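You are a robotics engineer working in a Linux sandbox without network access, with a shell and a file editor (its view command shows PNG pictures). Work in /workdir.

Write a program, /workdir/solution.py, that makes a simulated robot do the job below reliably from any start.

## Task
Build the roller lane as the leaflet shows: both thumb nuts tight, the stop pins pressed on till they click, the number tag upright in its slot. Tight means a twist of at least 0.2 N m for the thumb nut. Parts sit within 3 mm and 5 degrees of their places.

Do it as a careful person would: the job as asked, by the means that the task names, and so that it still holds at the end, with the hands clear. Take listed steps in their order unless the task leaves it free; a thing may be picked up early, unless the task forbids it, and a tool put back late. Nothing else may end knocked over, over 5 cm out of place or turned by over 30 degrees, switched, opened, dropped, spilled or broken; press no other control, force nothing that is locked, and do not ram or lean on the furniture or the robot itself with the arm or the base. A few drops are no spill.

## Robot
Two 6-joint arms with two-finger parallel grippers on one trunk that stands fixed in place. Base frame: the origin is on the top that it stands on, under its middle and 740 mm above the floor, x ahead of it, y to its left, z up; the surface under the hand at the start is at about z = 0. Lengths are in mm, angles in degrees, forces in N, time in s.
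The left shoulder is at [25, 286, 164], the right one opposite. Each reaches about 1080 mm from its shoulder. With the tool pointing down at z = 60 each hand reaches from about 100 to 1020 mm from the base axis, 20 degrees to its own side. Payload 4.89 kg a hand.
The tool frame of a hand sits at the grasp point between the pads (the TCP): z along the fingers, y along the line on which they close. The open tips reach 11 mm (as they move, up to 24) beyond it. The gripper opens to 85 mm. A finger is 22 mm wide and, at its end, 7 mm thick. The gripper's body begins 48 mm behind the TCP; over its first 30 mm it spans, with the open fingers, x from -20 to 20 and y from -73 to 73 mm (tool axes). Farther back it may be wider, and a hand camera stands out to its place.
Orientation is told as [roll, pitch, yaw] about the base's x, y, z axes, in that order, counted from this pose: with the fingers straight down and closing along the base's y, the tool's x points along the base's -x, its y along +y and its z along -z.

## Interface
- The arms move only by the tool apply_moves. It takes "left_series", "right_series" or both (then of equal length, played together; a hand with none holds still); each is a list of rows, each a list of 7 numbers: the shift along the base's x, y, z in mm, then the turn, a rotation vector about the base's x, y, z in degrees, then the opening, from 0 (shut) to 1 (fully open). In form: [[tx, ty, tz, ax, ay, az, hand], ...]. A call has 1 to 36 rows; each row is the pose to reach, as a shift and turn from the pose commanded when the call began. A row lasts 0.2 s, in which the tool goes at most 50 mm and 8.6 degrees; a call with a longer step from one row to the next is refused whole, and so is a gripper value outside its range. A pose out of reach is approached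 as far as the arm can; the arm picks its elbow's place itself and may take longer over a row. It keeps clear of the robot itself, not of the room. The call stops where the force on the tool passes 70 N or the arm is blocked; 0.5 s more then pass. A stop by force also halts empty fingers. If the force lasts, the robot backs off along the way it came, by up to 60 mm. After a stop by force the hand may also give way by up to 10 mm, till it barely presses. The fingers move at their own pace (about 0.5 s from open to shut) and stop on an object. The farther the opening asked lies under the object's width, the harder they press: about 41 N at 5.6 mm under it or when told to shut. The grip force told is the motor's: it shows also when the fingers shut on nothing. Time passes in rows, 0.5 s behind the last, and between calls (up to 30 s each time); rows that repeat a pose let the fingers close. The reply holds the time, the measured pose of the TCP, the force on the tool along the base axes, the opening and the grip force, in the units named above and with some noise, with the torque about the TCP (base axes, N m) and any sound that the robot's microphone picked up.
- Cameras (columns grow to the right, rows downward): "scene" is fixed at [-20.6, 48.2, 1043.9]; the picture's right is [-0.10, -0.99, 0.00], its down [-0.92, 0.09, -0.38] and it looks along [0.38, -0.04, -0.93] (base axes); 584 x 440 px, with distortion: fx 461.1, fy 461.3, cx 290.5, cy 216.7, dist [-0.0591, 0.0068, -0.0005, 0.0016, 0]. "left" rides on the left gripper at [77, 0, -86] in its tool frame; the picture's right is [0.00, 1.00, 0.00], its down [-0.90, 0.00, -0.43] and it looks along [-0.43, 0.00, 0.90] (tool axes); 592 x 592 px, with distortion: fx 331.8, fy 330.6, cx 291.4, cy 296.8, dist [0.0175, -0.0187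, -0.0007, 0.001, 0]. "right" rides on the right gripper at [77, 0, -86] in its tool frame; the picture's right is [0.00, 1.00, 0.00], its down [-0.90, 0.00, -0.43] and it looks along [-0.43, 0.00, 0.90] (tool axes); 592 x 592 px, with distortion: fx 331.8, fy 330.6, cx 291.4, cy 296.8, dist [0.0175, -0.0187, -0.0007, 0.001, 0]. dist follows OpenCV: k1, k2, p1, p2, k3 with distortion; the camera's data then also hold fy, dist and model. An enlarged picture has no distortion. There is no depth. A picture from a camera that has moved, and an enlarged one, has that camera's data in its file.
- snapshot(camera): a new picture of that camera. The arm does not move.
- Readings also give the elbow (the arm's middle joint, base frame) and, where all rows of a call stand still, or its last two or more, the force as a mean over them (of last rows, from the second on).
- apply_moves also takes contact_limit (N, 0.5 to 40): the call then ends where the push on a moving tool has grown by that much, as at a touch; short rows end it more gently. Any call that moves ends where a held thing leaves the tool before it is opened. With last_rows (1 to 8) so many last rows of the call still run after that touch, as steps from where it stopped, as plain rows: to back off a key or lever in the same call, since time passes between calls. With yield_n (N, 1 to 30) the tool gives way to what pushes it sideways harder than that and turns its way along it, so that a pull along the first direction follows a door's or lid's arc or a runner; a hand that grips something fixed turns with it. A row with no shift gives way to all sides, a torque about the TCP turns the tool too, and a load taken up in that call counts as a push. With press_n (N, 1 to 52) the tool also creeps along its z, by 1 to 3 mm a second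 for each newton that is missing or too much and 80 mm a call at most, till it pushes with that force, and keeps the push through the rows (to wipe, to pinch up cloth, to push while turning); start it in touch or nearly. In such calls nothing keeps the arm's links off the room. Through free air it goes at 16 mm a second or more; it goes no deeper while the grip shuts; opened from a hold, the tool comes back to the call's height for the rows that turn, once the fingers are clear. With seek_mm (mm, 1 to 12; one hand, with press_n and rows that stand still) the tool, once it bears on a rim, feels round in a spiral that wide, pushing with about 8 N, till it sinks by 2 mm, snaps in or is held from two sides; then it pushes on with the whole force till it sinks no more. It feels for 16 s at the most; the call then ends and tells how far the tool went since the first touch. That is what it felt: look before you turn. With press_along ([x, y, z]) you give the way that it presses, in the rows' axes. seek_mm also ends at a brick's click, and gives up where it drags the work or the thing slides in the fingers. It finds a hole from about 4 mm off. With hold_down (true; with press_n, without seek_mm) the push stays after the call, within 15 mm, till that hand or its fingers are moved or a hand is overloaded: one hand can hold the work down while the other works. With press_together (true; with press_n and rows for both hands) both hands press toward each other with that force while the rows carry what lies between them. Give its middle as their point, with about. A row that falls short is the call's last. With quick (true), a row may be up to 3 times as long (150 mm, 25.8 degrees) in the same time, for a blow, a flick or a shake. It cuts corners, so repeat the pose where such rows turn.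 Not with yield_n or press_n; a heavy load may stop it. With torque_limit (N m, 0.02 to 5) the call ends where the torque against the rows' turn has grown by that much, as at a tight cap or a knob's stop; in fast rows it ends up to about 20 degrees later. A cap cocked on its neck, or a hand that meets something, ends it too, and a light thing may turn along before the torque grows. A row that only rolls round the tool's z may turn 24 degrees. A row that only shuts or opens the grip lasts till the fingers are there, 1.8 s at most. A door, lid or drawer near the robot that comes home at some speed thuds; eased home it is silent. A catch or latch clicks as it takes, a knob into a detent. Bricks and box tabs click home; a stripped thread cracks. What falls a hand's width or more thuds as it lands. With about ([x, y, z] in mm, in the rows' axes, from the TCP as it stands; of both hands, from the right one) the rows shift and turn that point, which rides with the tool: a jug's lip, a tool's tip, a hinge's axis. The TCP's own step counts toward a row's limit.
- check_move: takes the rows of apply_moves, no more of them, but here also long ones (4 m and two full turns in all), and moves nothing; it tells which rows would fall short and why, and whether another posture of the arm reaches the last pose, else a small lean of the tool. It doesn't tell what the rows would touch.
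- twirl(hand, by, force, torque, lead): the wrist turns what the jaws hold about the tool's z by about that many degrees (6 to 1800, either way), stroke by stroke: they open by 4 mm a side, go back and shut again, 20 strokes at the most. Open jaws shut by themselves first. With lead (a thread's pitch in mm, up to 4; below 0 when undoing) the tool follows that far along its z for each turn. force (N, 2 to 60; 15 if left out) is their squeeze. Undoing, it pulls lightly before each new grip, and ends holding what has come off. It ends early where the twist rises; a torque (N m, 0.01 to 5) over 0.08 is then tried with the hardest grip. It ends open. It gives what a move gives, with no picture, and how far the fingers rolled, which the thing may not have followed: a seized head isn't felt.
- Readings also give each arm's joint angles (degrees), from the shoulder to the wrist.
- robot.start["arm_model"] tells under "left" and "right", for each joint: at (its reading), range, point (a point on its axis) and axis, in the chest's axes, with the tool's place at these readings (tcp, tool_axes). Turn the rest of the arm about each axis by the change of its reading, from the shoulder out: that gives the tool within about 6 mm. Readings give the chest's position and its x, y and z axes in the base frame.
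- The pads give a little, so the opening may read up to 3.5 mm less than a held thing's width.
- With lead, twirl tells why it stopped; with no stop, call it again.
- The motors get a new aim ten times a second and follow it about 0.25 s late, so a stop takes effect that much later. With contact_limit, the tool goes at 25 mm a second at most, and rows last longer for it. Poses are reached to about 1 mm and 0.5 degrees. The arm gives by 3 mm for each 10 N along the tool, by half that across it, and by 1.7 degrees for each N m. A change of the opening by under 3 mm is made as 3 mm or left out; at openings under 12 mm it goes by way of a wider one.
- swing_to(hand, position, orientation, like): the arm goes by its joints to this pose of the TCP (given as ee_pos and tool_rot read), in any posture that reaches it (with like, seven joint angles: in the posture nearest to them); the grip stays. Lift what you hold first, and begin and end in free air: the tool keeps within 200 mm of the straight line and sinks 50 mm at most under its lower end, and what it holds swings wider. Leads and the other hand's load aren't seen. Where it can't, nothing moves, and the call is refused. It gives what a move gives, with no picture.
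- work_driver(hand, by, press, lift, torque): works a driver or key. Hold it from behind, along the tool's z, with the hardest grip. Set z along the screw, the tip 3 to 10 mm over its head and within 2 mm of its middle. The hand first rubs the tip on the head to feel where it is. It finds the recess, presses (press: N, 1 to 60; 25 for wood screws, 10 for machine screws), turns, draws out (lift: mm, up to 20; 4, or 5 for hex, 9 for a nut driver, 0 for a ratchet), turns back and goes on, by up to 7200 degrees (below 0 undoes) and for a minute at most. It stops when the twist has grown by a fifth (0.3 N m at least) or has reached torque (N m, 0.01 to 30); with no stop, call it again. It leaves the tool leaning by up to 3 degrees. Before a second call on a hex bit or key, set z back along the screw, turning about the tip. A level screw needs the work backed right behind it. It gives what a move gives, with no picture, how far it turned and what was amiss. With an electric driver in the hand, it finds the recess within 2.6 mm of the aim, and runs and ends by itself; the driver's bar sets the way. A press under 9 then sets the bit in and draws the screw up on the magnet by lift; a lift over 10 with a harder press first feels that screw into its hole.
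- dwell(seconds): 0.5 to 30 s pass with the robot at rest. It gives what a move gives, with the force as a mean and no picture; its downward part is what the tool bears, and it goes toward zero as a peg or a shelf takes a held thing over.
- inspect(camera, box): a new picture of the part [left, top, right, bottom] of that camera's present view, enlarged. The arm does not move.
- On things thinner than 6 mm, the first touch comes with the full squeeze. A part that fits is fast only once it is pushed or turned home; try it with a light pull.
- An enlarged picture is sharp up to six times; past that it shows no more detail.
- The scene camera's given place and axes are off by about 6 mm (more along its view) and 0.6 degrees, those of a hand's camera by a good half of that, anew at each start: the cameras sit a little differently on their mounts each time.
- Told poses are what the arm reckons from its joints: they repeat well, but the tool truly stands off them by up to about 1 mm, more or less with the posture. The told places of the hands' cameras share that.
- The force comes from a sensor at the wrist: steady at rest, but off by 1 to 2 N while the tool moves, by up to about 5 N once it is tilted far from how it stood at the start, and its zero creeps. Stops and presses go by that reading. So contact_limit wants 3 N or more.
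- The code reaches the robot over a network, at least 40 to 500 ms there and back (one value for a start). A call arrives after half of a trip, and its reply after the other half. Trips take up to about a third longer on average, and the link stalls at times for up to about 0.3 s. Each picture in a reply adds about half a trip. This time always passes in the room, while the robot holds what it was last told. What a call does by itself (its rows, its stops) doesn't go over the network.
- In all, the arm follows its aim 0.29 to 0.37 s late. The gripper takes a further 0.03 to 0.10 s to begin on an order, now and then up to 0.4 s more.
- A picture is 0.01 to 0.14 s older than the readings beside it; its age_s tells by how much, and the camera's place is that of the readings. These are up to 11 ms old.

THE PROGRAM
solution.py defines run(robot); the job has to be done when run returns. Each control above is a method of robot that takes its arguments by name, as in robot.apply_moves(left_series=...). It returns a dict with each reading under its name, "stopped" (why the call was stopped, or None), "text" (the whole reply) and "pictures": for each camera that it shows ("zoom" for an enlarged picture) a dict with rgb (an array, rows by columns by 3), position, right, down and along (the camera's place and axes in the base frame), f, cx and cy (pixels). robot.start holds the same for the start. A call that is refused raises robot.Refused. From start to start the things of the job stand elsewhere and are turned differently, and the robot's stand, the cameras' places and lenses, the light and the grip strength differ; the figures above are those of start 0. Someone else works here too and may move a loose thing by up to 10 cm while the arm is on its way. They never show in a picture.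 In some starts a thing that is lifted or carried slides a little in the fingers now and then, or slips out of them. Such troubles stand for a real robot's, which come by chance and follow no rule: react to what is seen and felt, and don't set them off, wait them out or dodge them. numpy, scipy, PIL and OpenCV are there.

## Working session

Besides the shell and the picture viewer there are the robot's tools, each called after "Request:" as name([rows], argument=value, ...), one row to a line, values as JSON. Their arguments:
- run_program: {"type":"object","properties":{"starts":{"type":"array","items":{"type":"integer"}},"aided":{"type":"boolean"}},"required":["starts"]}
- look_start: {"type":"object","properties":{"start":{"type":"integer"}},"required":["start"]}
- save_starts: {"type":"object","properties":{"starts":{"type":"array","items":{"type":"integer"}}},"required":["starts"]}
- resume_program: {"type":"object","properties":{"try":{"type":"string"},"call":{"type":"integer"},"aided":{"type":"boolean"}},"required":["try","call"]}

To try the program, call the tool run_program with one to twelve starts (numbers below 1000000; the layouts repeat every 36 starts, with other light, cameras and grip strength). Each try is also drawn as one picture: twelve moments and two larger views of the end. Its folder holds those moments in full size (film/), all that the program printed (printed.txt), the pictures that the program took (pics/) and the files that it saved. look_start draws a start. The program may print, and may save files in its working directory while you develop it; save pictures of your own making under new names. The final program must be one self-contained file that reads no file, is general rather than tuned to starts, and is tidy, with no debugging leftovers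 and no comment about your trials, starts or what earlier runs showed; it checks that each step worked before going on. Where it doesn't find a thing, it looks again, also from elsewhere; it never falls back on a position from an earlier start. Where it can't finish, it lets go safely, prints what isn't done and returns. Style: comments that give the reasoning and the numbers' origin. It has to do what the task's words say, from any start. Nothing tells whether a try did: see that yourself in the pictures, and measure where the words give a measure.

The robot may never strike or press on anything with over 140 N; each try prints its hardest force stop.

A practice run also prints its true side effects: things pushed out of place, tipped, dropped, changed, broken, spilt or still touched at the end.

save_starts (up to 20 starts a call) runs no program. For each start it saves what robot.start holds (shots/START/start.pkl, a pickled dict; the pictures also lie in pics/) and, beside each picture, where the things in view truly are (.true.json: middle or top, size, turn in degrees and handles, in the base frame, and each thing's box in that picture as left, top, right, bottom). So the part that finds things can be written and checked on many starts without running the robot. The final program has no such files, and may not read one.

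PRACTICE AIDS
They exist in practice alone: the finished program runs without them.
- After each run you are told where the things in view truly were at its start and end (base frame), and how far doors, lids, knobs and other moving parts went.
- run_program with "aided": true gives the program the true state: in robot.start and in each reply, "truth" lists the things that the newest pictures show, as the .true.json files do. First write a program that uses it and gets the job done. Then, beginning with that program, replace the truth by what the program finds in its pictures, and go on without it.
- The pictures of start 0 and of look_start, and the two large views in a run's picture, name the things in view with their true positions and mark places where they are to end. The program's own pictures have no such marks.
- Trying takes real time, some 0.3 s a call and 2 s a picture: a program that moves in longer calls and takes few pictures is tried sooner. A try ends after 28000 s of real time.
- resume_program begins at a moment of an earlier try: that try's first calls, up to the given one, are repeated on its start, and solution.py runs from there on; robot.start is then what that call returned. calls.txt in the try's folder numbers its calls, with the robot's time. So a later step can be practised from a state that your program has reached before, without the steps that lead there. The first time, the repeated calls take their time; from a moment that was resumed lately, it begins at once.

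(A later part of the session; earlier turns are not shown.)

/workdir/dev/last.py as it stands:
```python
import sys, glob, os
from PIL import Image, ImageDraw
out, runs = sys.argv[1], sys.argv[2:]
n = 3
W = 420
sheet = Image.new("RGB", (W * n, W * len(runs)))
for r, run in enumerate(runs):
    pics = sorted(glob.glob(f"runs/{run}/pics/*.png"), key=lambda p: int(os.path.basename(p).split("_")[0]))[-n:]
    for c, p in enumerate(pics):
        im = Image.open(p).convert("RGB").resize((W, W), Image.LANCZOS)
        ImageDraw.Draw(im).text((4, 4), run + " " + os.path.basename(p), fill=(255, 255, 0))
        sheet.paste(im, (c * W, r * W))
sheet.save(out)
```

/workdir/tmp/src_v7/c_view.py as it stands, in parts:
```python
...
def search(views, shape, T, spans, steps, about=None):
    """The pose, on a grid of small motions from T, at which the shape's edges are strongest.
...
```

Request:
run_program(starts=[163,164,165,166,167,168])

```text
start 163: the program ran to its end; ended at 1173 s after 492 calls; force stops 0; side effects: none; picture: runs/056_start163/film.png
truly, at the start (base frame, mm): lane frame middle [181.0, -9.0, 33.0], turned -88.0 degrees; tag reader middle [355.0, 417.0, 8.0], turned 84.0 degrees; lane roller middle [244.0, -282.0, 24.0], turned -98.0 degrees; brake roller middle [222.0, -448.0, 24.0], turned -98.0 degrees; lane roller middle [239.0, -324.0, 24.0], turned -98.0 degrees; lane roller middle [233.0, -365.0, 24.0], turned -98.0 degrees; lane roller middle [228.0, -407.0, 24.0], turned -98.0 degrees; lane roller middle [217.0, -490.0, 24.0], turned -98.0 degrees; guide rail middle [314.0, -39.0, 7.0], turned -102.0 degrees; guide rail middle [412.0, -25.0, 7.0], turned -104.0 degrees; number tag middle [279.0, 237.0, 24.0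], turned -28.0 degrees; thumb nut middle [431.0, 309.0, 9.0], turned 156.0 degrees; stop pin middle [330.0, 167.0, 11.0], turned 86.0 degrees; stop pin middle [370.0, 364.0, 11.0], turned -178.0 degrees; leaflet middle [575.0, -20.0, 133.0], turned -90.0 degrees; tag holder middle [279.0, 237.0, 10.0], turned -118.0 degrees
truly, at the end (base frame, mm): lane frame middle [181.0, -9.0, 33.0], turned -88.0 degrees; tag reader middle [182.0, -36.0, 15.0], turned 92.0 degrees; lane roller middle [181.0, -14.0, 35.0], turned -88.0 degrees; brake roller middle [179.0, 32.0, 35.0], turned -88.0 degrees; lane roller middle [186.0, -151.0, 35.0], turned -88.0 degrees; lane roller middle [184.0, -105.0, 35.0], turned 92.0 degrees; lane roller middle [183.0, -59.0, 35.0], turned 92.0 degrees; lane roller middle [177.0, 78.0, 35.0], turned -88.0 degrees; guide rail middle [117.0, -40.0, 47.0], turned -88.0 degrees; guide rail middle [245.0, -34.0, 47.0], turned -88.0 degrees; stop bar middle [175.0, 121.0, 36.0], turned 93.0 degrees; number tag middle [175.0, 157.0, 34.0], turned -178.0 degrees; thumb nut middle [245.0, -34.0, 62.0], turned -179.0 degrees; stop pin middle [202.0, 122.0, 53.0], turned 84.0 degrees; thumb nut middle [118.0, -39.0, 62.0], turned 79.0 degrees; stop pin middle [150.0, 120.0, 53.0], turned 178.0 degrees
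The lane is built.

start 164: the program ran to its end; ended at 1054 s after 416 calls; force stops 0; side effects: none; picture: runs/056_start164/film.png
truly, at the start (base frame, mm): lane frame middle [203.0, -60.0, 33.0], turned -107.0 degrees; tag reader middle [586.0, 225.0, 8.0], turned 96.0 degrees; lane roller middle [330.0, -292.0, 24.0], turned -89.0 degrees; brake roller middle [333.0, -460.0, 24.0], turned -89.0 degrees; lane roller middle [330.0, -334.0, 24.0], turned -89.0 degrees; lane roller middle [331.0, -376.0, 24.0], turned -89.0 degrees; lane roller middle [332.0, -418.0, 24.0], turned -89.0 degrees; lane roller middle [334.0, -502.0, 24.0], turned -89.0 degrees; guide rail middle [397.0, -15.0, 7.0], turned -90.0 degrees; guide rail middle [472.0, -42.0, 7.0], turned 97.0 degrees; stop bar middle [434.0, 277.0, 6.0], turned 174.0 degrees; number tag middle [328.0, 224.0, 24.0], turned -24.0 degrees; thumb nut middle [344.0, 316.0, 9.0], turned -102.0 degrees; stop pin middle [159.0, 166.0, 11.0], turned 142.0 degrees; thumb nut middle [438.0, 155.0, 9.0], turned -150.0 degrees; stop pin middle [201.0, 240.0, 11.0], turned -95.0 degrees
truly, at the end (base frame, mm): lane frame middle [202.0, -61.0, 33.0], turned -107.0 degrees; tag reader middle [194.0, -87.0, 15.0], turned 73.0 degrees; lane roller middle [201.0, -65.0, 35.0], turned -107.0 degrees; brake roller middle [214.0, -21.0, 35.0], turned -107.0 degrees; lane roller middle [186.0, -109.0, 35.0], turned -107.0 degrees; lane roller middle [175.0, -153.0, 35.0], turned -107.0 degrees; lane roller middle [162.0, -197.0, 35.0], turned -107.0 degrees; lane roller middle [228.0, 23.0, 35.0], turned -107.0 degrees; guide rail middle [133.0, -68.0, 47.0], turned -107.0 degrees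; guide rail middle [255.0, -105.0, 47.0], turned 73.0 degrees; stop bar middle [239.0, 64.0, 36.0], turned 73.0 degrees; number tag middle [249.0, 100.0, 34.0], turned -16.0 degrees; thumb nut middle [255.0, -105.0, 62.0], turned -90.0 degrees; stop pin middle [264.0, 57.0, 53.0], turned 125.0 degrees; thumb nut middle [133.0, -69.0, 62.0], turned -101.0 degrees; stop pin middle [214.0, 72.0, 53.0], turned -98.0 degrees
The lane is built.

start 165: the program ran to its end; ended at 1063 s after 425 calls; force stops 0; side effects: none; picture: runs/056_start165/film.png
truly, at the start (base frame, mm): lane frame middle [248.0, -74.0, 33.0], turned -97.0 degrees; tag reader middle [342.0, 199.0, 8.0], turned -155.0 degrees; lane roller middle [338.0, -330.0, 24.0], turned -99.0 degrees; brake roller middle [313.0, -496.0, 24.0], turned -99.0 degrees; lane roller middle [332.0, -372.0, 24.0], turned -99.0 degrees; lane roller middle [326.0, -413.0, 24.0], turned -99.0 degrees; lane roller middle [319.0, -455.0, 24.0], turned -99.0 degrees; lane roller middle [306.0, -538.0, 24.0], turned -99.0 degrees; guide rail middle [366.0, -70.0, 7.0], turned -91.0 degrees; guide rail middle [403.0, -40.0, 7.0], turned -91.0 degrees; stop bar middle [405.0, 353.0, 6.0], turned -139.0 degrees; thumb nut middle [328.0, 296.0, 9.0], turned 91.0 degrees; stop pin middle [419.0, 144.0, 11.0], turned -43.0 degrees; leaflet middle [561.0, 45.0, 133.0], turned -93.0 degrees; roller holder middle [322.0, -435.0, 14.0], turned -99.0 degrees
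truly, at the end (base frame, mm): lane frame middle [247.0, -75.0, 33.0], turned -97.0 degrees; tag reader middle [244.0, -103.0, 15.0], turned 83.0 degrees; lane roller middle [247.0, -80.0, 35.0], turned -97.0 degrees; brake roller middle [253.0, -34.0, 35.0], turned -97.0 degrees; lane roller middle [242.0, -125.0, 35.0], turned -98.0 degrees; lane roller middle [235.0, -171.0, 35.0], turned -98.0 degrees; lane roller middle [230.0, -216.0, 35.0], turned -98.0 degrees; lane roller middle [259.0, 11.0, 35.0], turned -97.0 degrees; guide rail middle [307.0, -111.0, 47.0], turned -98.0 degrees; guide rail middle [181.0, -94.0, 47.0], turned -97.0 degrees; stop bar middle [264.0, 54.0, 36.0], turned 83.0 degrees; number tag middle [269.0, 90.0, 34.0], turned -7.0 degrees; thumb nut middle [180.0, -94.0, 62.0], turned 122.0 degrees; stop pin middle [290.0, 51.0, 53.0], turned -105.0 degrees; thumb nut middle [307.0, -111.0, 62.0], turned -42.0 degrees; stop pin middle [238.0, 58.0, 53.0], turned -31.0 degrees
lane roller: it slipped out of the fingers
The lane is built.

start 166: the program ran to its end; ended at 1462 s after 516 calls; force stops 0; side effects: none; picture: runs/056_start166/film.png
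truly, at the start (base frame, mm): lane frame middle [314.0, -18.0, 33.0], turned -88.0 degrees; tag reader middle [269.0, 317.0, 8.0], turned 105.0 degrees; lane roller middle [267.0, -296.0, 24.0], turned -89.0 degrees; brake roller middle [271.0, -464.0, 24.0], turned -89.0 degrees; lane roller middle [268.0, -338.0, 24.0], turned -89.0 degrees; lane roller middle [269.0, -380.0, 24.0], turned -89.0 degrees; lane roller middle [270.0, -422.0, 24.0], turned -89.0 degrees; lane roller middle [272.0, -506.0, 24.0], turned -89.0 degrees; guide rail middle [421.0, 7.0, 7.0], turned -89.0 degrees; guide rail middle [485.0, 42.0, 7.0], turned -96.0 degrees; stop bar middle [567.0, 315.0, 6.0], turned 131.0 degrees; number tag middle [389.0, 234.0, 24.0], turned 22.0 degrees; thumb nut middle [476.0, 314.0, 9.0], turned 62.0 degrees; stop pin middle [450.0, 247.0, 11.0], turned -113.0 degrees; thumb nut middle [128.0, 186.0, 9.0], turned -3.0 degrees; leaflet middle [625.0, -20.0, 133.0], turned -90.0 degrees
truly, at the end (base frame, mm): lane frame middle [312.0, -18.0, 33.0], turned -88.0 degrees; tag reader middle [313.0, -46.0, 15.0], turned 92.0 degrees; lane roller middle [313.0, -23.0, 35.0], turned -88.0 degrees; brake roller middle [311.0, 23.0, 35.0], turned -88.0 degrees; lane roller middle [315.0, -69.0, 35.0], turned -88.0 degrees; lane roller middle [316.0, -115.0, 35.0], turned -88.0 degrees; lane roller middle [318.0, -161.0, 35.0], turned 92.0 degrees; lane roller middle [310.0, 69.0, 35.0], turned -88.0 degrees; guide rail middle [249.0, -49.0, 47.0], turned -88.0 degrees; guide rail middle [377.0, -44.0, 47.0], turned -88.0 degrees; stop bar middle [308.0, 112.0, 36.0], turned 93.0 degrees; number tag middle [306.0, 147.0, 34.0], turned 2.0 degrees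; thumb nut middle [249.0, -48.0, 62.0], turned 69.0 degrees; stop pin middle [281.0, 111.0, 53.0], turned -110.0 degrees; thumb nut middle [377.0, -44.0, 62.0], turned -16.0 degrees; stop pin middle [333.0, 113.0, 53.0], turned 66.0 degrees
lane roller: it slipped out of the fingers
The lane is built.

start 167: the program ran to its end; ended at 1099 s after 411 calls; force stops 0; side effects: none; picture: runs/056_start167/film.png
truly, at the start (base frame, mm): lane frame middle [313.0, -14.0, 33.0], turned -88.0 degrees; tag reader middle [237.0, 233.0, 8.0], turned -122.0 degrees; lane roller middle [320.0, -272.0, 24.0], turned -95.0 degrees; brake roller middle [304.0, -440.0, 24.0], turned -95.0 degrees; lane roller middle [316.0, -314.0, 24.0], turned -95.0 degrees; lane roller middle [312.0, -356.0, 24.0], turned -95.0 degrees; lane roller middle [308.0, -398.0, 24.0], turned -95.0 degrees; lane roller middle [301.0, -481.0, 24.0], turned -95.0 degrees; guide rail middle [416.0, -20.0, 7.0], turned -91.0 degrees; guide rail middle [602.0, -268.0, 7.0], turned -84.0 degrees; stop bar middle [389.0, 258.0, 6.0], turned 14.0 degrees; number tag middle [317.0, 281.0, 24.0], turned -13.0 degrees; thumb nut middle [149.0, 168.0, 9.0], turned 144.0 degrees; stop pin middle [446.0, 386.0, 11.0], turned 165.0 degrees; leaflet middle [542.0, 92.0, 133.0], turned -89.0 degrees; roller holder middle [310.0, -378.0, 14.0], turned -95.0 degrees
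truly, at the end (base frame, mm): lane frame middle [312.0, -14.0, 33.0], turned -88.0 degrees; tag reader middle [312.0, -42.0, 15.0], turned 91.0 degrees; lane roller middle [313.0, -18.0, 35.0], turned -88.0 degrees; brake roller middle [312.0, 27.0, 35.0], turned -88.0 degrees; lane roller middle [310.0, 73.0, 35.0], turned -89.0 degrees; lane roller middle [315.0, -110.0, 35.0], turned -88.0 degrees; lane roller middle [317.0, -156.0, 35.0], turned -88.0 degrees; lane roller middle [314.0, -64.0, 35.0], turned -89.0 degrees; guide rail middle [376.0, -40.0, 47.0], turned -88.0 degrees; guide rail middle [249.0, -43.0, 47.0], turned 92.0 degrees; stop bar middle [308.0, 117.0, 36.0], turned -88.0 degrees; number tag middle [308.0, 152.0, 34.0], turned 2.0 degrees; thumb nut middle [249.0, -43.0, 62.0], turned 150.0 degrees; stop pin middle [335.0, 117.0, 53.0], turned 155.0 degrees; thumb nut middle [377.0, -40.0, 62.0], turned -23.0 degrees; stop pin middle [283.0, 116.0, 53.0], turned 131.0 degrees
The lane is built.

start 168: the program ran to its end; ended at 1051 s after 442 calls; force stops 0; side effects: none; picture: runs/056_start168/film.png
truly, at the start (base frame, mm): lane frame middle [183.0, 101.0, 33.0], turned 88.0 degrees; tag reader middle [494.0, 506.0, 8.0], turned 93.0 degrees; lane roller middle [296.0, -174.0, 24.0], turned -89.0 degrees; brake roller middle [300.0, -342.0, 24.0], turned -89.0 degrees; lane roller middle [297.0, -216.0, 24.0], turned -89.0 degrees; lane roller middle [298.0, -258.0, 24.0], turned -89.0 degrees; lane roller middle [299.0, -300.0, 24.0], turned -89.0 degrees; lane roller middle [301.0, -384.0, 24.0], turned -89.0 degrees; guide rail middle [360.0, 94.0, 7.0], turned -81.0 degrees; guide rail middle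 [430.0, 91.0, 7.0], turned -81.0 degrees; stop bar middle [468.0, 312.0, 6.0], turned 16.0 degrees; number tag middle [302.0, 376.0, 24.0], turned 0.0 degrees; thumb nut middle [269.0, 315.0, 9.0], turned -118.0 degrees; stop pin middle [358.0, 274.0, 11.0], turned 105.0 degrees; thumb nut middle [287.0, 444.0, 9.0], turned -128.0 degrees; stop pin middle [395.0, 406.0, 11.0], turned 112.0 degrees
truly, at the end (base frame, mm): lane frame middle [182.0, 100.0, 33.0], turned 88.0 degrees; tag reader middle [182.0, 128.0, 15.0], turned 88.0 degrees; lane roller middle [183.0, 105.0, 35.0], turned -92.0 degrees; brake roller middle [181.0, 59.0, 35.0], turned -92.0 degrees; lane roller middle [183.0, 151.0, 35.0], turned -92.0 degrees; lane roller middle [185.0, 197.0, 35.0], turned -92.0 degrees; lane roller middle [186.0, 242.0, 35.0], turned 88.0 degrees; lane roller middle [180.0, 13.0, 35.0], turned -92.0 degrees; guide rail middle [246.0, 126.0, 47.0], turned -92.0 degrees; guide rail middle [119.0, 130.0, 47.0], turned -92.0 degrees; stop bar middle [178.0, -30.0, 36.0], turned -91.0 degrees; number tag middle [177.0, -66.0, 34.0], turned -2.0 degrees; thumb nut middle [247.0, 126.0, 62.0], turned -82.0 degrees; stop pin middle [152.0, -29.0, 53.0], turned 104.0 degrees; thumb nut middle [119.0, 130.0, 62.0], turned -87.0 degrees; stop pin middle [204.0, -31.0, 53.0], turned 103.0 degrees
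The lane is built.
```

```bash
cd /workdir && python3 dev/stats.py '054_*' '056_*' | grep -v "^grip\|^twist" | cut -c1-110; for f in runs/056_*/notes.txt; do python3 - $f <<'EOF'
import sys,re
out=[];tw=[]
for l in open(sys.argv[1]):
    m=re.search(r'TW (\S+) -> (\S+)',l)
    if m: tw.append((float(m.group(1)),float(m.group(2))))
    if 'screw_on' in l and tw: out.append('%.2f/%d'%(max(b for a,b in tw),len(tw))); tw=[]
print(sys.argv[1][5:17],out,end='; ')
EOF
done
```

```text
exam guide rail 1 lo 1.18(054_157) med 1.18 hi
exam lane roller 9 lo 0.37(056_166) 0.48(056_166) med 0.51 hi
exam number tag 12 lo 1.09(056_165) 1.13(054_160) med 1.21 hi
exam stop pin 2 lo 0.91(054_158) 0.94(054_161) med 0.94 hi
exam thumb nut 1 lo 0.80(054_158) med 0.80 hi
frame 360 lo 0.49(054_161) 0.53(054_161) med 0.65 hi
in_hand bar 12 lo 0.92(056_167) 0.94(054_161) med 0.96 hi
in_hand nut 24 lo 0.62(054_158) 0.65(054_161) med 0.75 hi
in_hand pin 24 lo 0.54(054_161) 0.55(056_164) med 0.64 hi
in_hand rail 24 lo 0.90(054_157) 0.90(054_161) med 0.93 hi
in_hand reader 12 lo 0.74(054_161) 0.83(054_157) med 0.91 hi
in_hand roller 72 lo 0.62(054_161) 0.63(054_158) med 0.77 hi
locate brake roller 12 lo 0.57(054_157) 0.61(054_158) med 0.66 hi
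locate guide rail 25 lo 0.96(054_157) 0.96(054_157) med 0.97 hi
locate lane roller 63 lo 0.66(056_163) 0.67(054_161) med 0.74 hi
locate number tag 12 lo 0.77(054_160) 0.82(056_168) med 0.91 hi
locate roller tray 72 lo 0.52(054_157) 0.54(054_157) med 0.68 hi
locate stop bar 12 lo 0.89(054_157) 0.91(056_164) med 0.95 hi
locate stop pin 27 lo 0.69(054_162) 0.72(054_162) med 0.80 hi
locate tag holder 12 lo 0.56(054_157) 0.58(054_161) med 0.69 hi
locate tag reader 12 lo 0.63(054_159) 0.78(056_165) med 0.93 hi
locate thumb nut 25 lo 0.45(054_157) 0.45(054_161) med 0.54 hi
proud pick  188 lo -0.82(054_157) -0.80(056_166) med 0.07 hi 1.56(054_157) 3.11(054_157)
proud put bar 12 lo -0.48(054_158) -0.41(056_166) med -0.05 hi 11.00(056_163) 24.52(054_161)
proud put nut 48 lo -1.35(056_168) -0.70(056_166) med 5.37 hi 9.65(056_168) 10.57(054_158)
proud put pin 49 lo -0.59(056_168) -0.54(056_163) med 0.29 hi 2.01(054_157) 2.02(054_158)
proud put rail 24 lo -0.71(056_167) -0.24(054_162) med 0.18 hi 0.52(056_165) 12.37(056_163)
proud put reader 12 lo 0.29(056_167) 0.32(054_159) med 0.82 hi 5.86(054_158) 6.25(056_165)
proud put roller 72 lo -1.25(054_161) -1.20(054_157) med -0.20 hi 4.96(056_164) 5.29(054_158)
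proud put tag 12 lo -0.33(056_163) -0.32(054_158) med 0.15 hi 11.86(054_161) 12.56(056_164)
put bar 12 lo 0.89(054_161) 0.92(056_165) med 0.95 hi
put nut 24 lo 0.56(054_157) 0.57(056_164) med 0.63 hi
put pin 24 lo 0.53(054_161) 0.57(056_164) med 0.68 hi
put rail 24 lo 0.83(056_164) 0.84(056_164) med 0.89 hi
put reader 12 lo 0.77(056_164) 0.80(054_158) med 0.86 hi
put roller 72 lo 0.52(056_164) 0.53(054_161) med 0.69 hi
seek 13 lo 0.00(054_158nut) 0.00(054_158reader) med 0.00 hi 0.00(056_165reader) 0.00(056_168nut)
056_start163 ['0.33/52', '0.34/14']; 056_start164 ['0.36/12', '0.36/20']; 056_start165 ['0.32/13', '0.33/12']; 056_start166 ['0.34/10', '0.40/15']; 056_start167 ['0.33/14', '0.33/9']; 056_start168 ['0.36/16', '0.32/23']; 
```

Request:
run_program(starts=[169,170,171,172,173,174])

```text
start 169: the program ran to its end; ended at 1068 s after 426 calls; force stops 0; side effects: none; picture: runs/057_start169/film.png
truly, at the start (base frame, mm): lane frame middle [215.0, -11.0, 33.0], turned -102.0 degrees; tag reader middle [137.0, 232.0, 8.0], turned -15.0 degrees; lane roller middle [218.0, -252.0, 24.0], turned -75.0 degrees; brake roller middle [261.0, -414.0, 24.0], turned -75.0 degrees; lane roller middle [229.0, -292.0, 24.0], turned -75.0 degrees; lane roller middle [239.0, -333.0, 24.0], turned -75.0 degrees; lane roller middle [250.0, -374.0, 24.0], turned -75.0 degrees; lane roller middle [272.0, -455.0, 24.0], turned -75.0 degrees; guide rail middle [370.0, 24.0, 7.0], turned -93.0 degrees; guide rail middle [418.0, -5.0, 7.0], turned -87.0 degrees; stop bar middle [390.0, 278.0, 6.0], turned 118.0 degrees; thumb nut middle [457.0, 396.0, 9.0], turned -27.0 degrees; stop pin middle [79.0, 167.0, 11.0], turned -177.0 degrees; leaflet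 middle [553.0, -30.0, 133.0], turned -91.0 degrees
truly, at the end (base frame, mm): lane frame middle [214.0, -12.0, 33.0], turned -102.0 degrees; tag reader middle [208.0, -38.0, 15.0], turned -102.0 degrees; lane roller middle [203.0, -61.0, 35.0], turned -102.0 degrees; brake roller middle [223.0, 29.0, 35.0], turned -102.0 degrees; lane roller middle [214.0, -16.0, 35.0], turned 78.0 degrees; lane roller middle [195.0, -106.0, 35.0], turned -102.0 degrees; lane roller middle [184.0, -151.0, 35.0], turned -102.0 degrees; lane roller middle [233.0, 74.0, 35.0], turned -102.0 degrees; guide rail middle [147.0, -25.0, 47.0], turned -102.0 degrees; guide rail middle [271.0, -52.0, 47.0], turned -102.0 degrees; stop bar middle [241.0, 116.0, 36.0], turned 78.0 degrees; number tag middle [249.0, 151.0, 34.0], turned 168.0 degrees; thumb nut middle [271.0, -52.0, 62.0], turned -61.0 degrees; stop pin middle [216.0, 122.0, 53.0], turned -51.0 degrees; thumb nut middle [146.0, -25.0, 62.0], turned 83.0 degrees; stop pin middle [267.0, 111.0, 53.0], turned 160.0 degrees
The lane is built.

start 170: the program ran to its end; ended at 1317 s after 545 calls; force stops 0; side effects: none; picture: runs/057_start170/film.png
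truly, at the start (base frame, mm): lane frame middle [251.0, 38.0, 33.0], turned -90.0 degrees; lane roller middle [223.0, -237.0, 24.0], turned -82.0 degrees; brake roller middle [246.0, -404.0, 24.0], turned -82.0 degrees; lane roller middle [229.0, -279.0, 24.0], turned -82.0 degrees; lane roller middle [235.0, -320.0, 24.0], turned -82.0 degrees; lane roller middle [240.0, -362.0, 24.0], turned -82.0 degrees; lane roller middle [252.0, -445.0, 24.0], turned -82.0 degrees; guide rail middle [370.0, -11.0, 7.0], turned 94.0 degrees; guide rail middle [411.0, 30.0, 7.0], turned -89.0 degrees; stop bar middle [538.0, 360.0, 6.0], turned 68.0 degrees; thumb nut middle [317.0, 271.0, 9.0], turned -95.0 degrees; thumb nut middle [77.0, 278.0, 9.0], turned 76.0 degrees; stop pin middle [399.0, 402.0, 11.0], turned 125.0 degrees; leaflet middle [545.0, 36.0, 133.0], turned -88.0 degrees
truly, at the end (base frame, mm): lane frame middle [251.0, 37.0, 33.0], turned -90.0 degrees; tag reader middle [250.0, 10.0, 15.0], turned -90.0 degrees; lane roller middle [251.0, 33.0, 35.0], turned -90.0 degrees; brake roller middle [250.0, 79.0, 35.0], turned -90.0 degrees; lane roller middle [251.0, -13.0, 35.0], turned -90.0 degrees; lane roller middle [251.0, -59.0, 35.0], turned 90.0 degrees; lane roller middle [250.0, -105.0, 35.0], turned 90.0 degrees; lane roller middle [251.0, 125.0, 35.0], turned -90.0 degrees; guide rail middle [315.0, 9.0, 47.0], turned 90.0 degrees; guide rail middle [187.0, 10.0, 47.0], turned -90.0 degrees; stop bar middle [251.0, 167.0, 36.0], turned 90.0 degrees; number tag middle [250.0, 204.0, 34.0], turned 180.0 degrees; thumb nut middle [186.0, 10.0, 62.0], turned -38.0 degrees; stop pin middle [277.0, 168.0, 53.0], turned 72.0 degrees; thumb nut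 middle [314.0, 10.0, 62.0], turned 76.0 degrees; stop pin middle [225.0, 168.0, 53.0], turned 82.0 degrees
thumb nut: the fingers shut to 0 mm
The lane is built.

start 171: the program ran to its end; ended at 2220 s after 697 calls; force stops 0; side effects: none; picture: runs/057_start171/film.png
truly, at the start (base frame, mm): lane frame middle [217.0, 72.0, 33.0], turned 94.0 degrees; tag reader middle [197.0, 469.0, 8.0], turned 89.0 degrees; lane roller middle [293.0, -167.0, 24.0], turned -103.0 degrees; brake roller middle [254.0, -330.0, 24.0], turned -103.0 degrees; lane roller middle [283.0, -207.0, 24.0], turned -103.0 degrees; lane roller middle [273.0, -248.0, 24.0], turned -103.0 degrees; lane roller middle [264.0, -289.0, 24.0], turned -103.0 degrees; lane roller middle [244.0, -371.0, 24.0], turned -103.0 degrees; guide rail middle [338.0, 26.0, 7.0], turned -90.0 degrees; guide rail middle [429.0, 36.0, 7.0], turned -93.0 degrees; stop bar middle [376.0, 309.0, 6.0], turned 46.0 degrees; number tag middle [238.0, 312.0, 24.0], turned -2.0 degrees; thumb nut middle [162.0, 323.0, 9.0], turned 8.0 degrees; stop pin middle [372.0, 124.0, 11.0], turned 38.0 degrees; thumb nut middle [297.0, 444.0, 9.0], turned -102.0 degrees; stop pin middle [360.0, 238.0, 11.0], turned 83.0 degrees
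truly, at the end (base frame, mm): lane frame middle [216.0, 71.0, 33.0], turned 94.0 degrees; lane roller middle [216.0, 75.0, 35.0], turned -86.0 degrees; brake roller middle [219.0, 30.0, 35.0], turned -86.0 degrees; lane roller middle [212.0, 122.0, 35.0], turned -85.0 degrees; lane roller middle [206.0, 213.0, 35.0], turned -86.0 degrees; lane roller middle [223.0, -16.0, 35.0], turned 94.0 degrees; guide rail middle [277.0, 103.0, 47.0], turned -86.0 degrees; guide rail middle [150.0, 94.0, 47.0], turned -86.0 degrees; stop bar middle [225.0, -59.0, 36.0], turned -86.0 degrees; number tag middle [239.0, -121.0, 17.0], turned -14.0 degrees; thumb nut middle [150.0, 94.0, 62.0], turned -17.0 degrees; thumb nut middle [278.0, 103.0, 62.0], turned -75.0 degrees; stop pin middle [200.0, -61.0, 53.0], turned 72.0 degrees
number tag: it slipped out of the fingers
Stopped: no grip reaches both the number tag and its place
Not done: number tag not fitted

start 172: the program ran to its end; ended at 1272 s after 564 calls; force stops 0; side effects: none; picture: runs/057_start172/film.png
truly, at the start (base frame, mm): lane frame middle [233.0, -2.0, 33.0], turned 114.0 degrees; tag reader middle [585.0, 299.0, 8.0], turned 107.0 degrees; lane roller middle [316.0, -299.0, 24.0], turned -70.0 degrees; brake roller middle [375.0, -456.0, 24.0], turned -70.0 degrees; lane roller middle [331.0, -338.0, 24.0], turned -70.0 degrees; lane roller middle [346.0, -377.0, 24.0], turned -70.0 degrees; lane roller middle [360.0, -417.0, 24.0], turned -70.0 degrees; lane roller middle [389.0, -495.0, 24.0], turned -70.0 degrees; guide rail middle [412.0, 0.0, 7.0], turned 83.0 degrees; guide rail middle [475.0, 22.0, 7.0], turned -86.0 degrees; stop bar middle [291.0, 250.0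, 6.0], turned -77.0 degrees; number tag middle [184.0, 247.0, 24.0], turned -25.0 degrees; thumb nut middle [447.0, 211.0, 9.0], turned 68.0 degrees; stop pin middle [528.0, 282.0, 11.0], turned 109.0 degrees; thumb nut middle [272.0, 323.0, 9.0], turned 97.0 degrees; stop pin middle [392.0, 241.0, 11.0], turned -137.0 degrees
truly, at the end (base frame, mm): lane frame middle [233.0, -3.0, 33.0], turned 114.0 degrees; tag reader middle [221.0, 22.0, 15.0], turned 114.0 degrees; lane roller middle [232.0, 1.0, 35.0], turned -66.0 degrees; brake roller middle [250.0, -40.0, 35.0], turned -66.0 degrees; lane roller middle [212.0, 44.0, 35.0], turned -66.0 degrees; lane roller middle [194.0, 85.0, 35.0], turned -66.0 degrees; lane roller middle [176.0, 128.0, 35.0], turned -66.0 degrees; lane roller middle [268.0, -83.0, 35.0], turned -66.0 degrees; guide rail middle [280.0, 49.0, 47.0], turned 114.0 degrees; guide rail middle [163.0, -4.0, 47.0], turned -66.0 degrees; stop bar middle [286.0, -122.0, 36.0], turned -66.0 degrees; number tag middle [299.0, -156.0, 34.0], turned -156.0 degrees; thumb nut middle [163.0, -3.0, 62.0], turned 124.0 degrees; stop pin middle [262.0, -133.0, 53.0], turned 89.0 degrees; thumb nut middle [280.0, 48.0, 62.0], turned 121.0 degrees; stop pin middle [309.0, -112.0, 53.0], turned -178.0 degrees
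thumb nut: the fingers shut to 0 mm
The lane is built.

start 173: the program ran to its end; ended at 1099 s after 407 calls; force stops 0; side effects: none; picture: runs/057_start173/film.png
truly, at the start (base frame, mm): lane frame middle [244.0, -20.0, 33.0], turned -86.0 degrees; tag reader middle [426.0, 338.0, 8.0], turned 143.0 degrees; lane roller middle [234.0, -312.0, 24.0], turned -59.0 degrees; brake roller middle [319.0, -456.0, 24.0], turned -59.0 degrees; lane roller middle [255.0, -348.0, 24.0], turned -59.0 degrees; lane roller middle [277.0, -384.0, 24.0], turned -59.0 degrees; lane roller middle [298.0, -420.0, 24.0], turned -59.0 degrees; lane roller middle [341.0, -492.0, 24.0], turned -59.0 degrees; guide rail middle [402.0, -10.0, 7.0], turned -93.0 degrees; guide rail middle [481.0, -147.0, 7.0], turned -87.0 degrees; stop bar middle [484.0, 222.0, 6.0], turned -176.0 degrees; number tag middle [387.0, 209.0, 24.0], turned 16.0 degrees; thumb nut middle [265.0, 397.0, 9.0], turned 38.0 degrees; stop pin middle [550.0, 262.0, 11.0], turned -1.0 degrees; thumb nut middle [318.0, 388.0, 9.0], turned 23.0 degrees; stop pin middle [177.0, 258.0, 11.0], turned -87.0 degrees
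truly, at the end (base frame, mm): lane frame middle [243.0, -20.0, 33.0], turned -86.0 degrees; tag reader middle [245.0, -48.0, 15.0], turned 94.0 degrees; lane roller middle [253.0, -163.0, 35.0], turned 94.0 degrees; brake roller middle [239.0, 21.0, 35.0], turned -86.0 degrees; lane roller middle [250.0, -117.0, 35.0], turned -87.0 degrees; lane roller middle [244.0, -25.0, 35.0], turned -86.0 degrees; lane roller middle [247.0, -71.0, 35.0], turned -86.0 degrees; lane roller middle [237.0, 67.0, 35.0], turned -86.0 degrees; guide rail middle [181.0, -52.0, 47.0], turned -86.0 degrees; guide rail middle [309.0, -43.0, 47.0], turned -86.0 degrees; stop bar middle [235.0, 110.0, 36.0], turned 94.0 degrees; number tag middle [232.0, 145.0, 34.0], turned 4.0 degrees; thumb nut middle [309.0, -44.0, 62.0], turned 57.0 degrees; stop pin middle [260.0, 112.0, 53.0], turned 3.0 degrees; thumb nut middle [181.0, -52.0, 62.0], turned 48.0 degrees; stop pin middle [209.0, 108.0, 53.0], turned -94.0 degrees
The lane is built.

start 174: the program ran to its end; ended at 1253 s after 450 calls; force stops 0; side effects: none; picture: runs/057_start174/film.png
truly, at the start (base frame, mm): lane frame middle [202.0, 1.0, 33.0], turned -91.0 degrees; tag reader middle [413.0, 270.0, 8.0], turned -71.0 degrees; lane roller middle [199.0, -275.0, 24.0], turned -74.0 degrees; brake roller middle [246.0, -437.0, 24.0], turned -74.0 degrees; lane roller middle [211.0, -316.0, 24.0], turned -74.0 degrees; lane roller middle [223.0, -356.0, 24.0], turned -74.0 degrees; lane roller middle [234.0, -397.0, 24.0], turned -74.0 degrees; lane roller middle [257.0, -477.0, 24.0], turned -74.0 degrees; guide rail middle [309.0, -20.0, 7.0], turned -91.0 degrees; guide rail middle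 [355.0, -30.0, 7.0], turned -84.0 degrees; stop bar middle [318.0, 259.0, 6.0], turned -87.0 degrees; number tag middle [192.0, 277.0, 24.0], turned 25.0 degrees; thumb nut middle [35.0, 92.0, 9.0], turned 4.0 degrees; stop pin middle [358.0, 215.0, 11.0], turned -35.0 degrees; thumb nut middle [289.0, 383.0, 9.0], turned -38.0 degrees; stop pin middle [476.0, 262.0, 11.0], turned 67.0 degrees
truly, at the end (base frame, mm): lane frame middle [201.0, 0.0, 33.0], turned -91.0 degrees; tag reader middle [201.0, -28.0, 15.0], turned -92.0 degrees; lane roller middle [202.0, -5.0, 35.0], turned 89.0 degrees; brake roller middle [202.0, 42.0, 35.0], turned -91.0 degrees; lane roller middle [199.0, -142.0, 35.0], turned 89.0 degrees; lane roller middle [199.0, -96.0, 35.0], turned 89.0 degrees; lane roller middle [200.0, -50.0, 35.0], turned -91.0 degrees; lane roller middle [204.0, 88.0, 35.0], turned -91.0 degrees; guide rail middle [264.0, -28.0, 47.0], turned -91.0 degrees; guide rail middle [137.0, -25.0, 47.0], turned -91.0 degrees; stop bar middle [204.0, 130.0, 36.0], turned -91.0 degrees; number tag middle [205.0, 167.0, 34.0], turned 0.0 degrees; thumb nut middle [265.0, -29.0, 62.0], turned 53.0 degrees; stop pin middle [178.0, 131.0, 53.0], turned -68.0 degrees; thumb nut middle [137.0, -26.0, 62.0], turned -3.0 degrees; stop pin middle [230.0, 130.0, 53.0], turned 71.0 degrees
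The lane is built.
```

```bash
cd /workdir && grep -v "TW " runs/057_start171/notes.txt | awk '/===== number tag/{f=1} f' | cut -c1-170; python3 dev/last.py tmp/last.png 057_start171
```

```text
  [400 1060s] choose ===== number tag right cost 1.81 tilt 0  
  [402 1065s] locate #59 tag holder [0.55, 0.64, 0.64] 
  [402 1065s] locate #59 number tag [0.95, 0.95, 0.95] 
  [406 1077s] lower proud -0.29 off [-0.06  0.05] deg 0.1 
  [409 1081s] pick opening 4.1 grip 35.4
  [411 1084s] locate_frame [0.68, 0.68] [214.39  99.18  -0.27] 94.07
  [414 1093s] lower proud 0.36 off [ 0.3  -0.26] deg 0.11 touch 1N
  [418 1098s] locate_frame [0.68, 0.68] [214.42  99.23  -0.39] 94.1
  [418 1098s] put #61 [(0.68, array([-194.,   -0.,  -16., -180.])), (0.68, array([-194.,   -0.,  -16., -180.]))]
  [425 1115s] EXAM #64 number tag q 1.14 [227.3 -95.3  33.5] [-0.08  0.03  1.  ] cpu 26
  [425 1115s] choose ===== number tag right cost 2.24 tilt 5  
  [427 1143s] locate #65 number tag [0.76, 0.76, 0.76] 
  [431 1153s] lower proud -0.12 off [-0.59  0.64] deg 0.36 
  [434 1158s] pick opening 4.1 grip 34.6
  [436 1159s] locate_frame [0.7, 0.7] [214.17  99.27  -0.32] 94.08
  [439 1166s] lower proud 12.88 off [-0.44 -0.07] deg 0.18 touch 1N
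   STOP call 440 stopped in row 3 (right hand): it sank and bears again, or is held from two sides; the com [227.0, -94.7, 60.7]
   SEEK call 440 ['the right tool went since the first touch: [-0.2, -0.4, -12.3]', 'stopped in row 3 (right hand): it sank and bears again, or is held from two sides; th
  [444 1174s] locate_frame [0.7, 0.7] [214.27  99.25  -0.27] 94.07
  [444 1174s] put #67 [(0.7, array([-194.,    0.,  -16., -180.])), (0.7, array([-194.,   -0.,  -16., -180.]))]
  [451 1191s] EXAM #70 number tag q 1.14 [227.  -95.4  33.4] [-0.08  0.01  1.  ] cpu 25
  [451 1191s] choose ===== number tag right cost 2.25 tilt 5  
  [453 1218s] locate #71 number tag [0.76, 0.75, 0.75] 
  [457 1228s] lower proud 0.39 off [0.21 0.12] deg 0.31 
  [460 1232s] pick opening 4.1 grip 34.8
  [462 1234s] locate_frame [0.7, 0.7] [214.26  99.07  -0.33] 94.08
  [465 1242s] lower proud 0.0 off [ 0.09 -0.06] deg 0.23 touch 1N
  [469 1247s] locate_frame [0.69, 0.69] [214.34  99.16  -0.19] 94.09
  [469 1247s] put #73 [(0.69, array([-194.,    0.,  -16.,  180.])), (0.69, array([-194.,    0.,  -16.,  180.]))]
  [476 1264s] EXAM #76 number tag q 1.09 [227.2 -95.4  33.3] [-0.08  0.03  1.  ] cpu 26
  [476 1264s] choose ===== number tag right cost 2.42 tilt 5  
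  [478 1292s] locate #77 number tag [0.74, 0.74, 0.74] 
  [482 1302s] lower proud -0.22 off [0.19 0.17] deg 0.24 
  [485 1306s] pick opening 4.1 grip 34.7
  [487 1307s] locate_frame [0.7, 0.7] [214.3   99.17  -0.33] 94.11
  [490 1315s] lower proud 13.01 off [0.06 0.55] deg 0.18 touch 1N
   STOP call 491 stopped in row 3 (right hand): it sank and bears again, or is held from two sides; the com [227.1, -95.5, 60.9]
   SEEK call 491 ['the right tool went since the first touch: [-1.2, -1.5, -12.9]', 'stopped in row 3 (right hand): it sank and bears again, or is held from two sides; th
  [495 1325s] locate_frame [0.71, 0.71] [214.34  99.03  -0.31] 94.08
  [495 1325s] put #79 [(0.71, array([-194.,   -0.,  -16., -180.])), (0.71, array([-194.,   -0.,  -16., -180.]))]
  [502 1342s] EXAM #82 number tag q 1.07 [227.2 -96.3  32.9] [-0.1  0.   1. ] cpu 28
  [502 1342s] choose ===== number tag right cost 2.52 tilt 5  
  [504 1372s] locate #83 number tag [0.7, 0.7, 0.7] 
  [508 1382s] lower proud -0.44 off [0.47 0.21] deg 0.3 
  [511 1387s] pick opening 4.1 grip 34.8
   STOP call 512 stopped in row 2 (right hand): the held thing left the tool; the commanded pose is now the [228.8, -93.5, 139.2]
  [512 1388s] put TROUBLE it slipped out of the fingers
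  [519 1404s] EXAM #86 number tag q 0.25 [ 237.1 -104.3   47.2] [-0.13  0.07 -0.99] cpu 27
  [547 1505s] EXAM #96 number tag q 0 cpu 22
  [558 1561s] EXAM #99 number tag q 0.16 [356.6 698.    7.3] [-1.   -0.02 -0.05] cpu 25
  [565 1599s] EXAM #102 number tag q 0.24 [356.8 698.4   8. ] [-0.99  0.06 -0.13] cpu 25
  [572 1640s] EXAM #105 number tag q 0.16 [ 235.7 -124.6   14.8] [ 0.16 -0.05 -0.99] cpu 29
  [579 1684s] EXAM #108 number tag q 0.11 [221.  131.1  64.8] [0.01 1.   0.05] cpu 29
  [587 1735s] EXAM #111 number tag q 0 cpu 27
  [615 1842s] EXAM #121 number tag q 0.21 [133.5 189.7  10.6] [ 0.08  0.99 -0.06] cpu 22
  [622 1880s] EXAM #124 number tag q 0.04 [255.1 227.5  62.8] [-0.99  0.1   0.01] cpu 25
  [629 1921s] EXAM #127 number tag q 0.56 [205.5  99.1  33.8] [-0.83  0.51  0.21] cpu 25
  [636 1961s] EXAM #130 number tag q 0.18 [227.2 -93.6  33.7] [ 0. -0.  1.] cpu 33
  [643 2008s] EXAM #133 number tag q 0 cpu 31
  [651 2058s] EXAM #136 number tag q 0.06 [ 235.4 -140.2   33.7] [-0.9   0.42  0.05] cpu 26
  [695 2207s] choose TROUBLE no grip reaches both the number tag and its place
cpu 596.63
```

View /workdir/runs/057_start171/film.png

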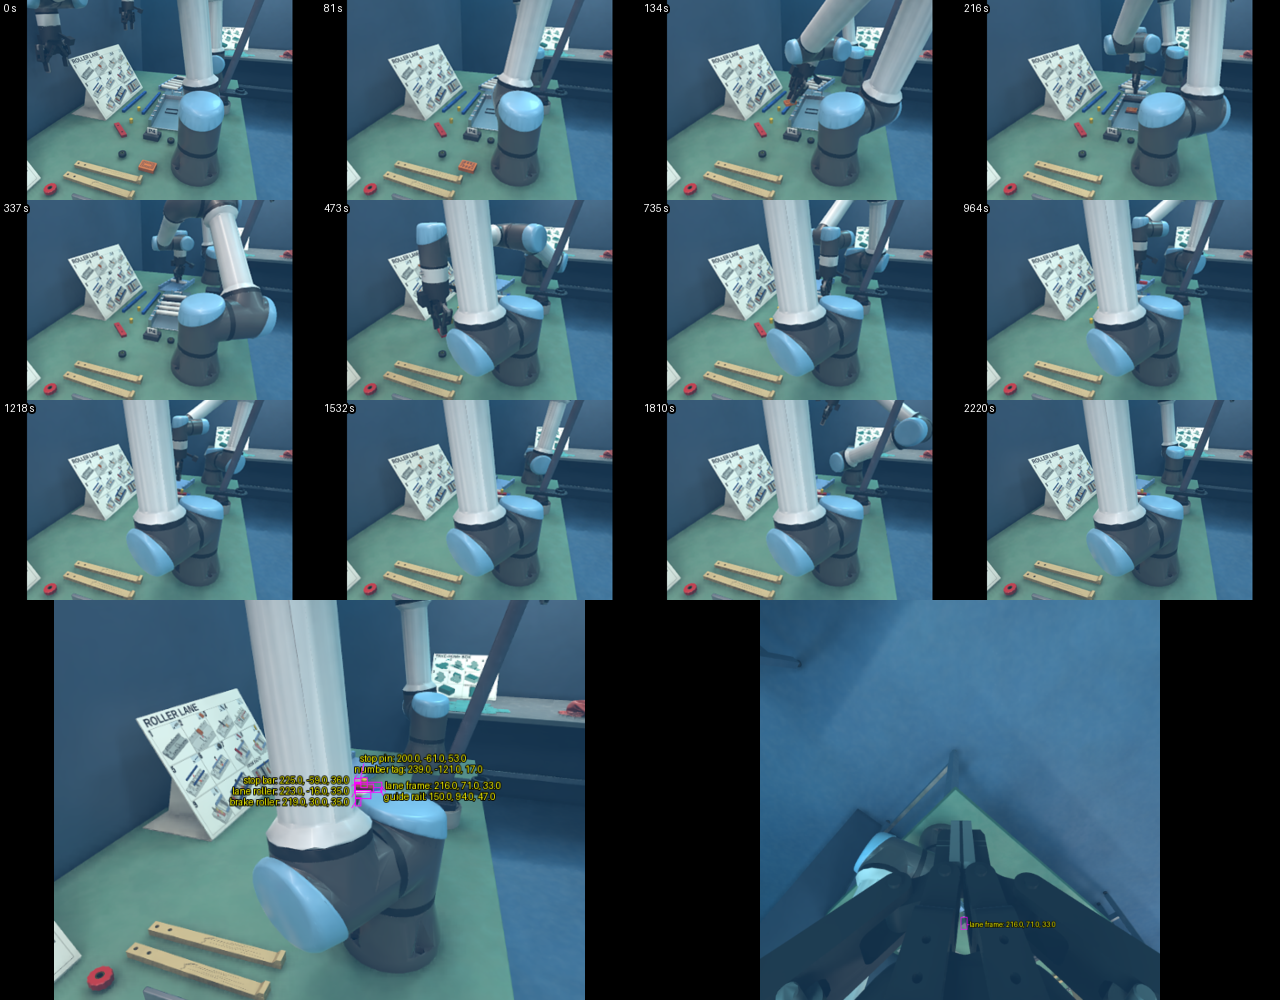

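```bash
cd /workdir && ls && wc -l src/*.py && cat build.sh && ls dev
```

```text
build.sh
dev
pics
runs
shots
solution.py
src
start0
tmp
   240 src/a_geom.py
   196 src/b_parts.py
   311 src/c_view.py
   225 src/d_arm.py
   166 src/f_room.py
   232 src/g_plan.py
   261 src/h_eyes.py
   226 src/i_find.py
   345 src/k_job.py
  2202 total
#!/bin/sh
cd /workdir
if [ "$1" = final ]; then cat src/[a-y]_*.py > solution.py; else cat src/[a-y]_*.py dev/tail.py dev/hooks.py $2 > solution.py; fi
python3 -m py_compile solution.py && rm -rf __pycache__
__pycache__
an4.py
base0.py
dims.pkl
dims2.py
e1.py
e10.py
e2.py
e3.py
e4.py
e5.py
e6.py
e7.py
e8.py
e9.py
fitdims.py
geo.py
hooks.py
kin0.py
last.py
lib.py
meas.py
mont.py
nt.sh
ov.py
ov2.py
ov3.py
probe.py
sheet.py
stats.py
sub.py
t0.py
t1.py
t10.py
t11.py
t12.py
t13.py
t14.py
t15.py
t16.py
t17.py
t18.py
t19.py
t2.py
t20.py
t21.py
t22.py
t23.py
t24.py
t25.py
t26.py
t27.py
t28.py
t29.py
t3.py
t30.py
t31.py
t32.py
t33.py
t34.py
t35.py
t36.py
t37.py
t38.py
t39.py
t4.py
t40.py
t41.py
t42.py
t43.py
t44.py
t45.py
t46.py
t47.py
t48.py
t49.py
t5.py
t50.py
t51.py
t52.py
t53.py
t54.py
t55.py
t56.py
t6.py
t7.py
t8.py
t9.py
tail.py
unused.py
x1.py
x10.py
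x11.py
x2.py
x3.py
x4.py
x5.py
x6.py
x7.py
x8.py
x9.py
```

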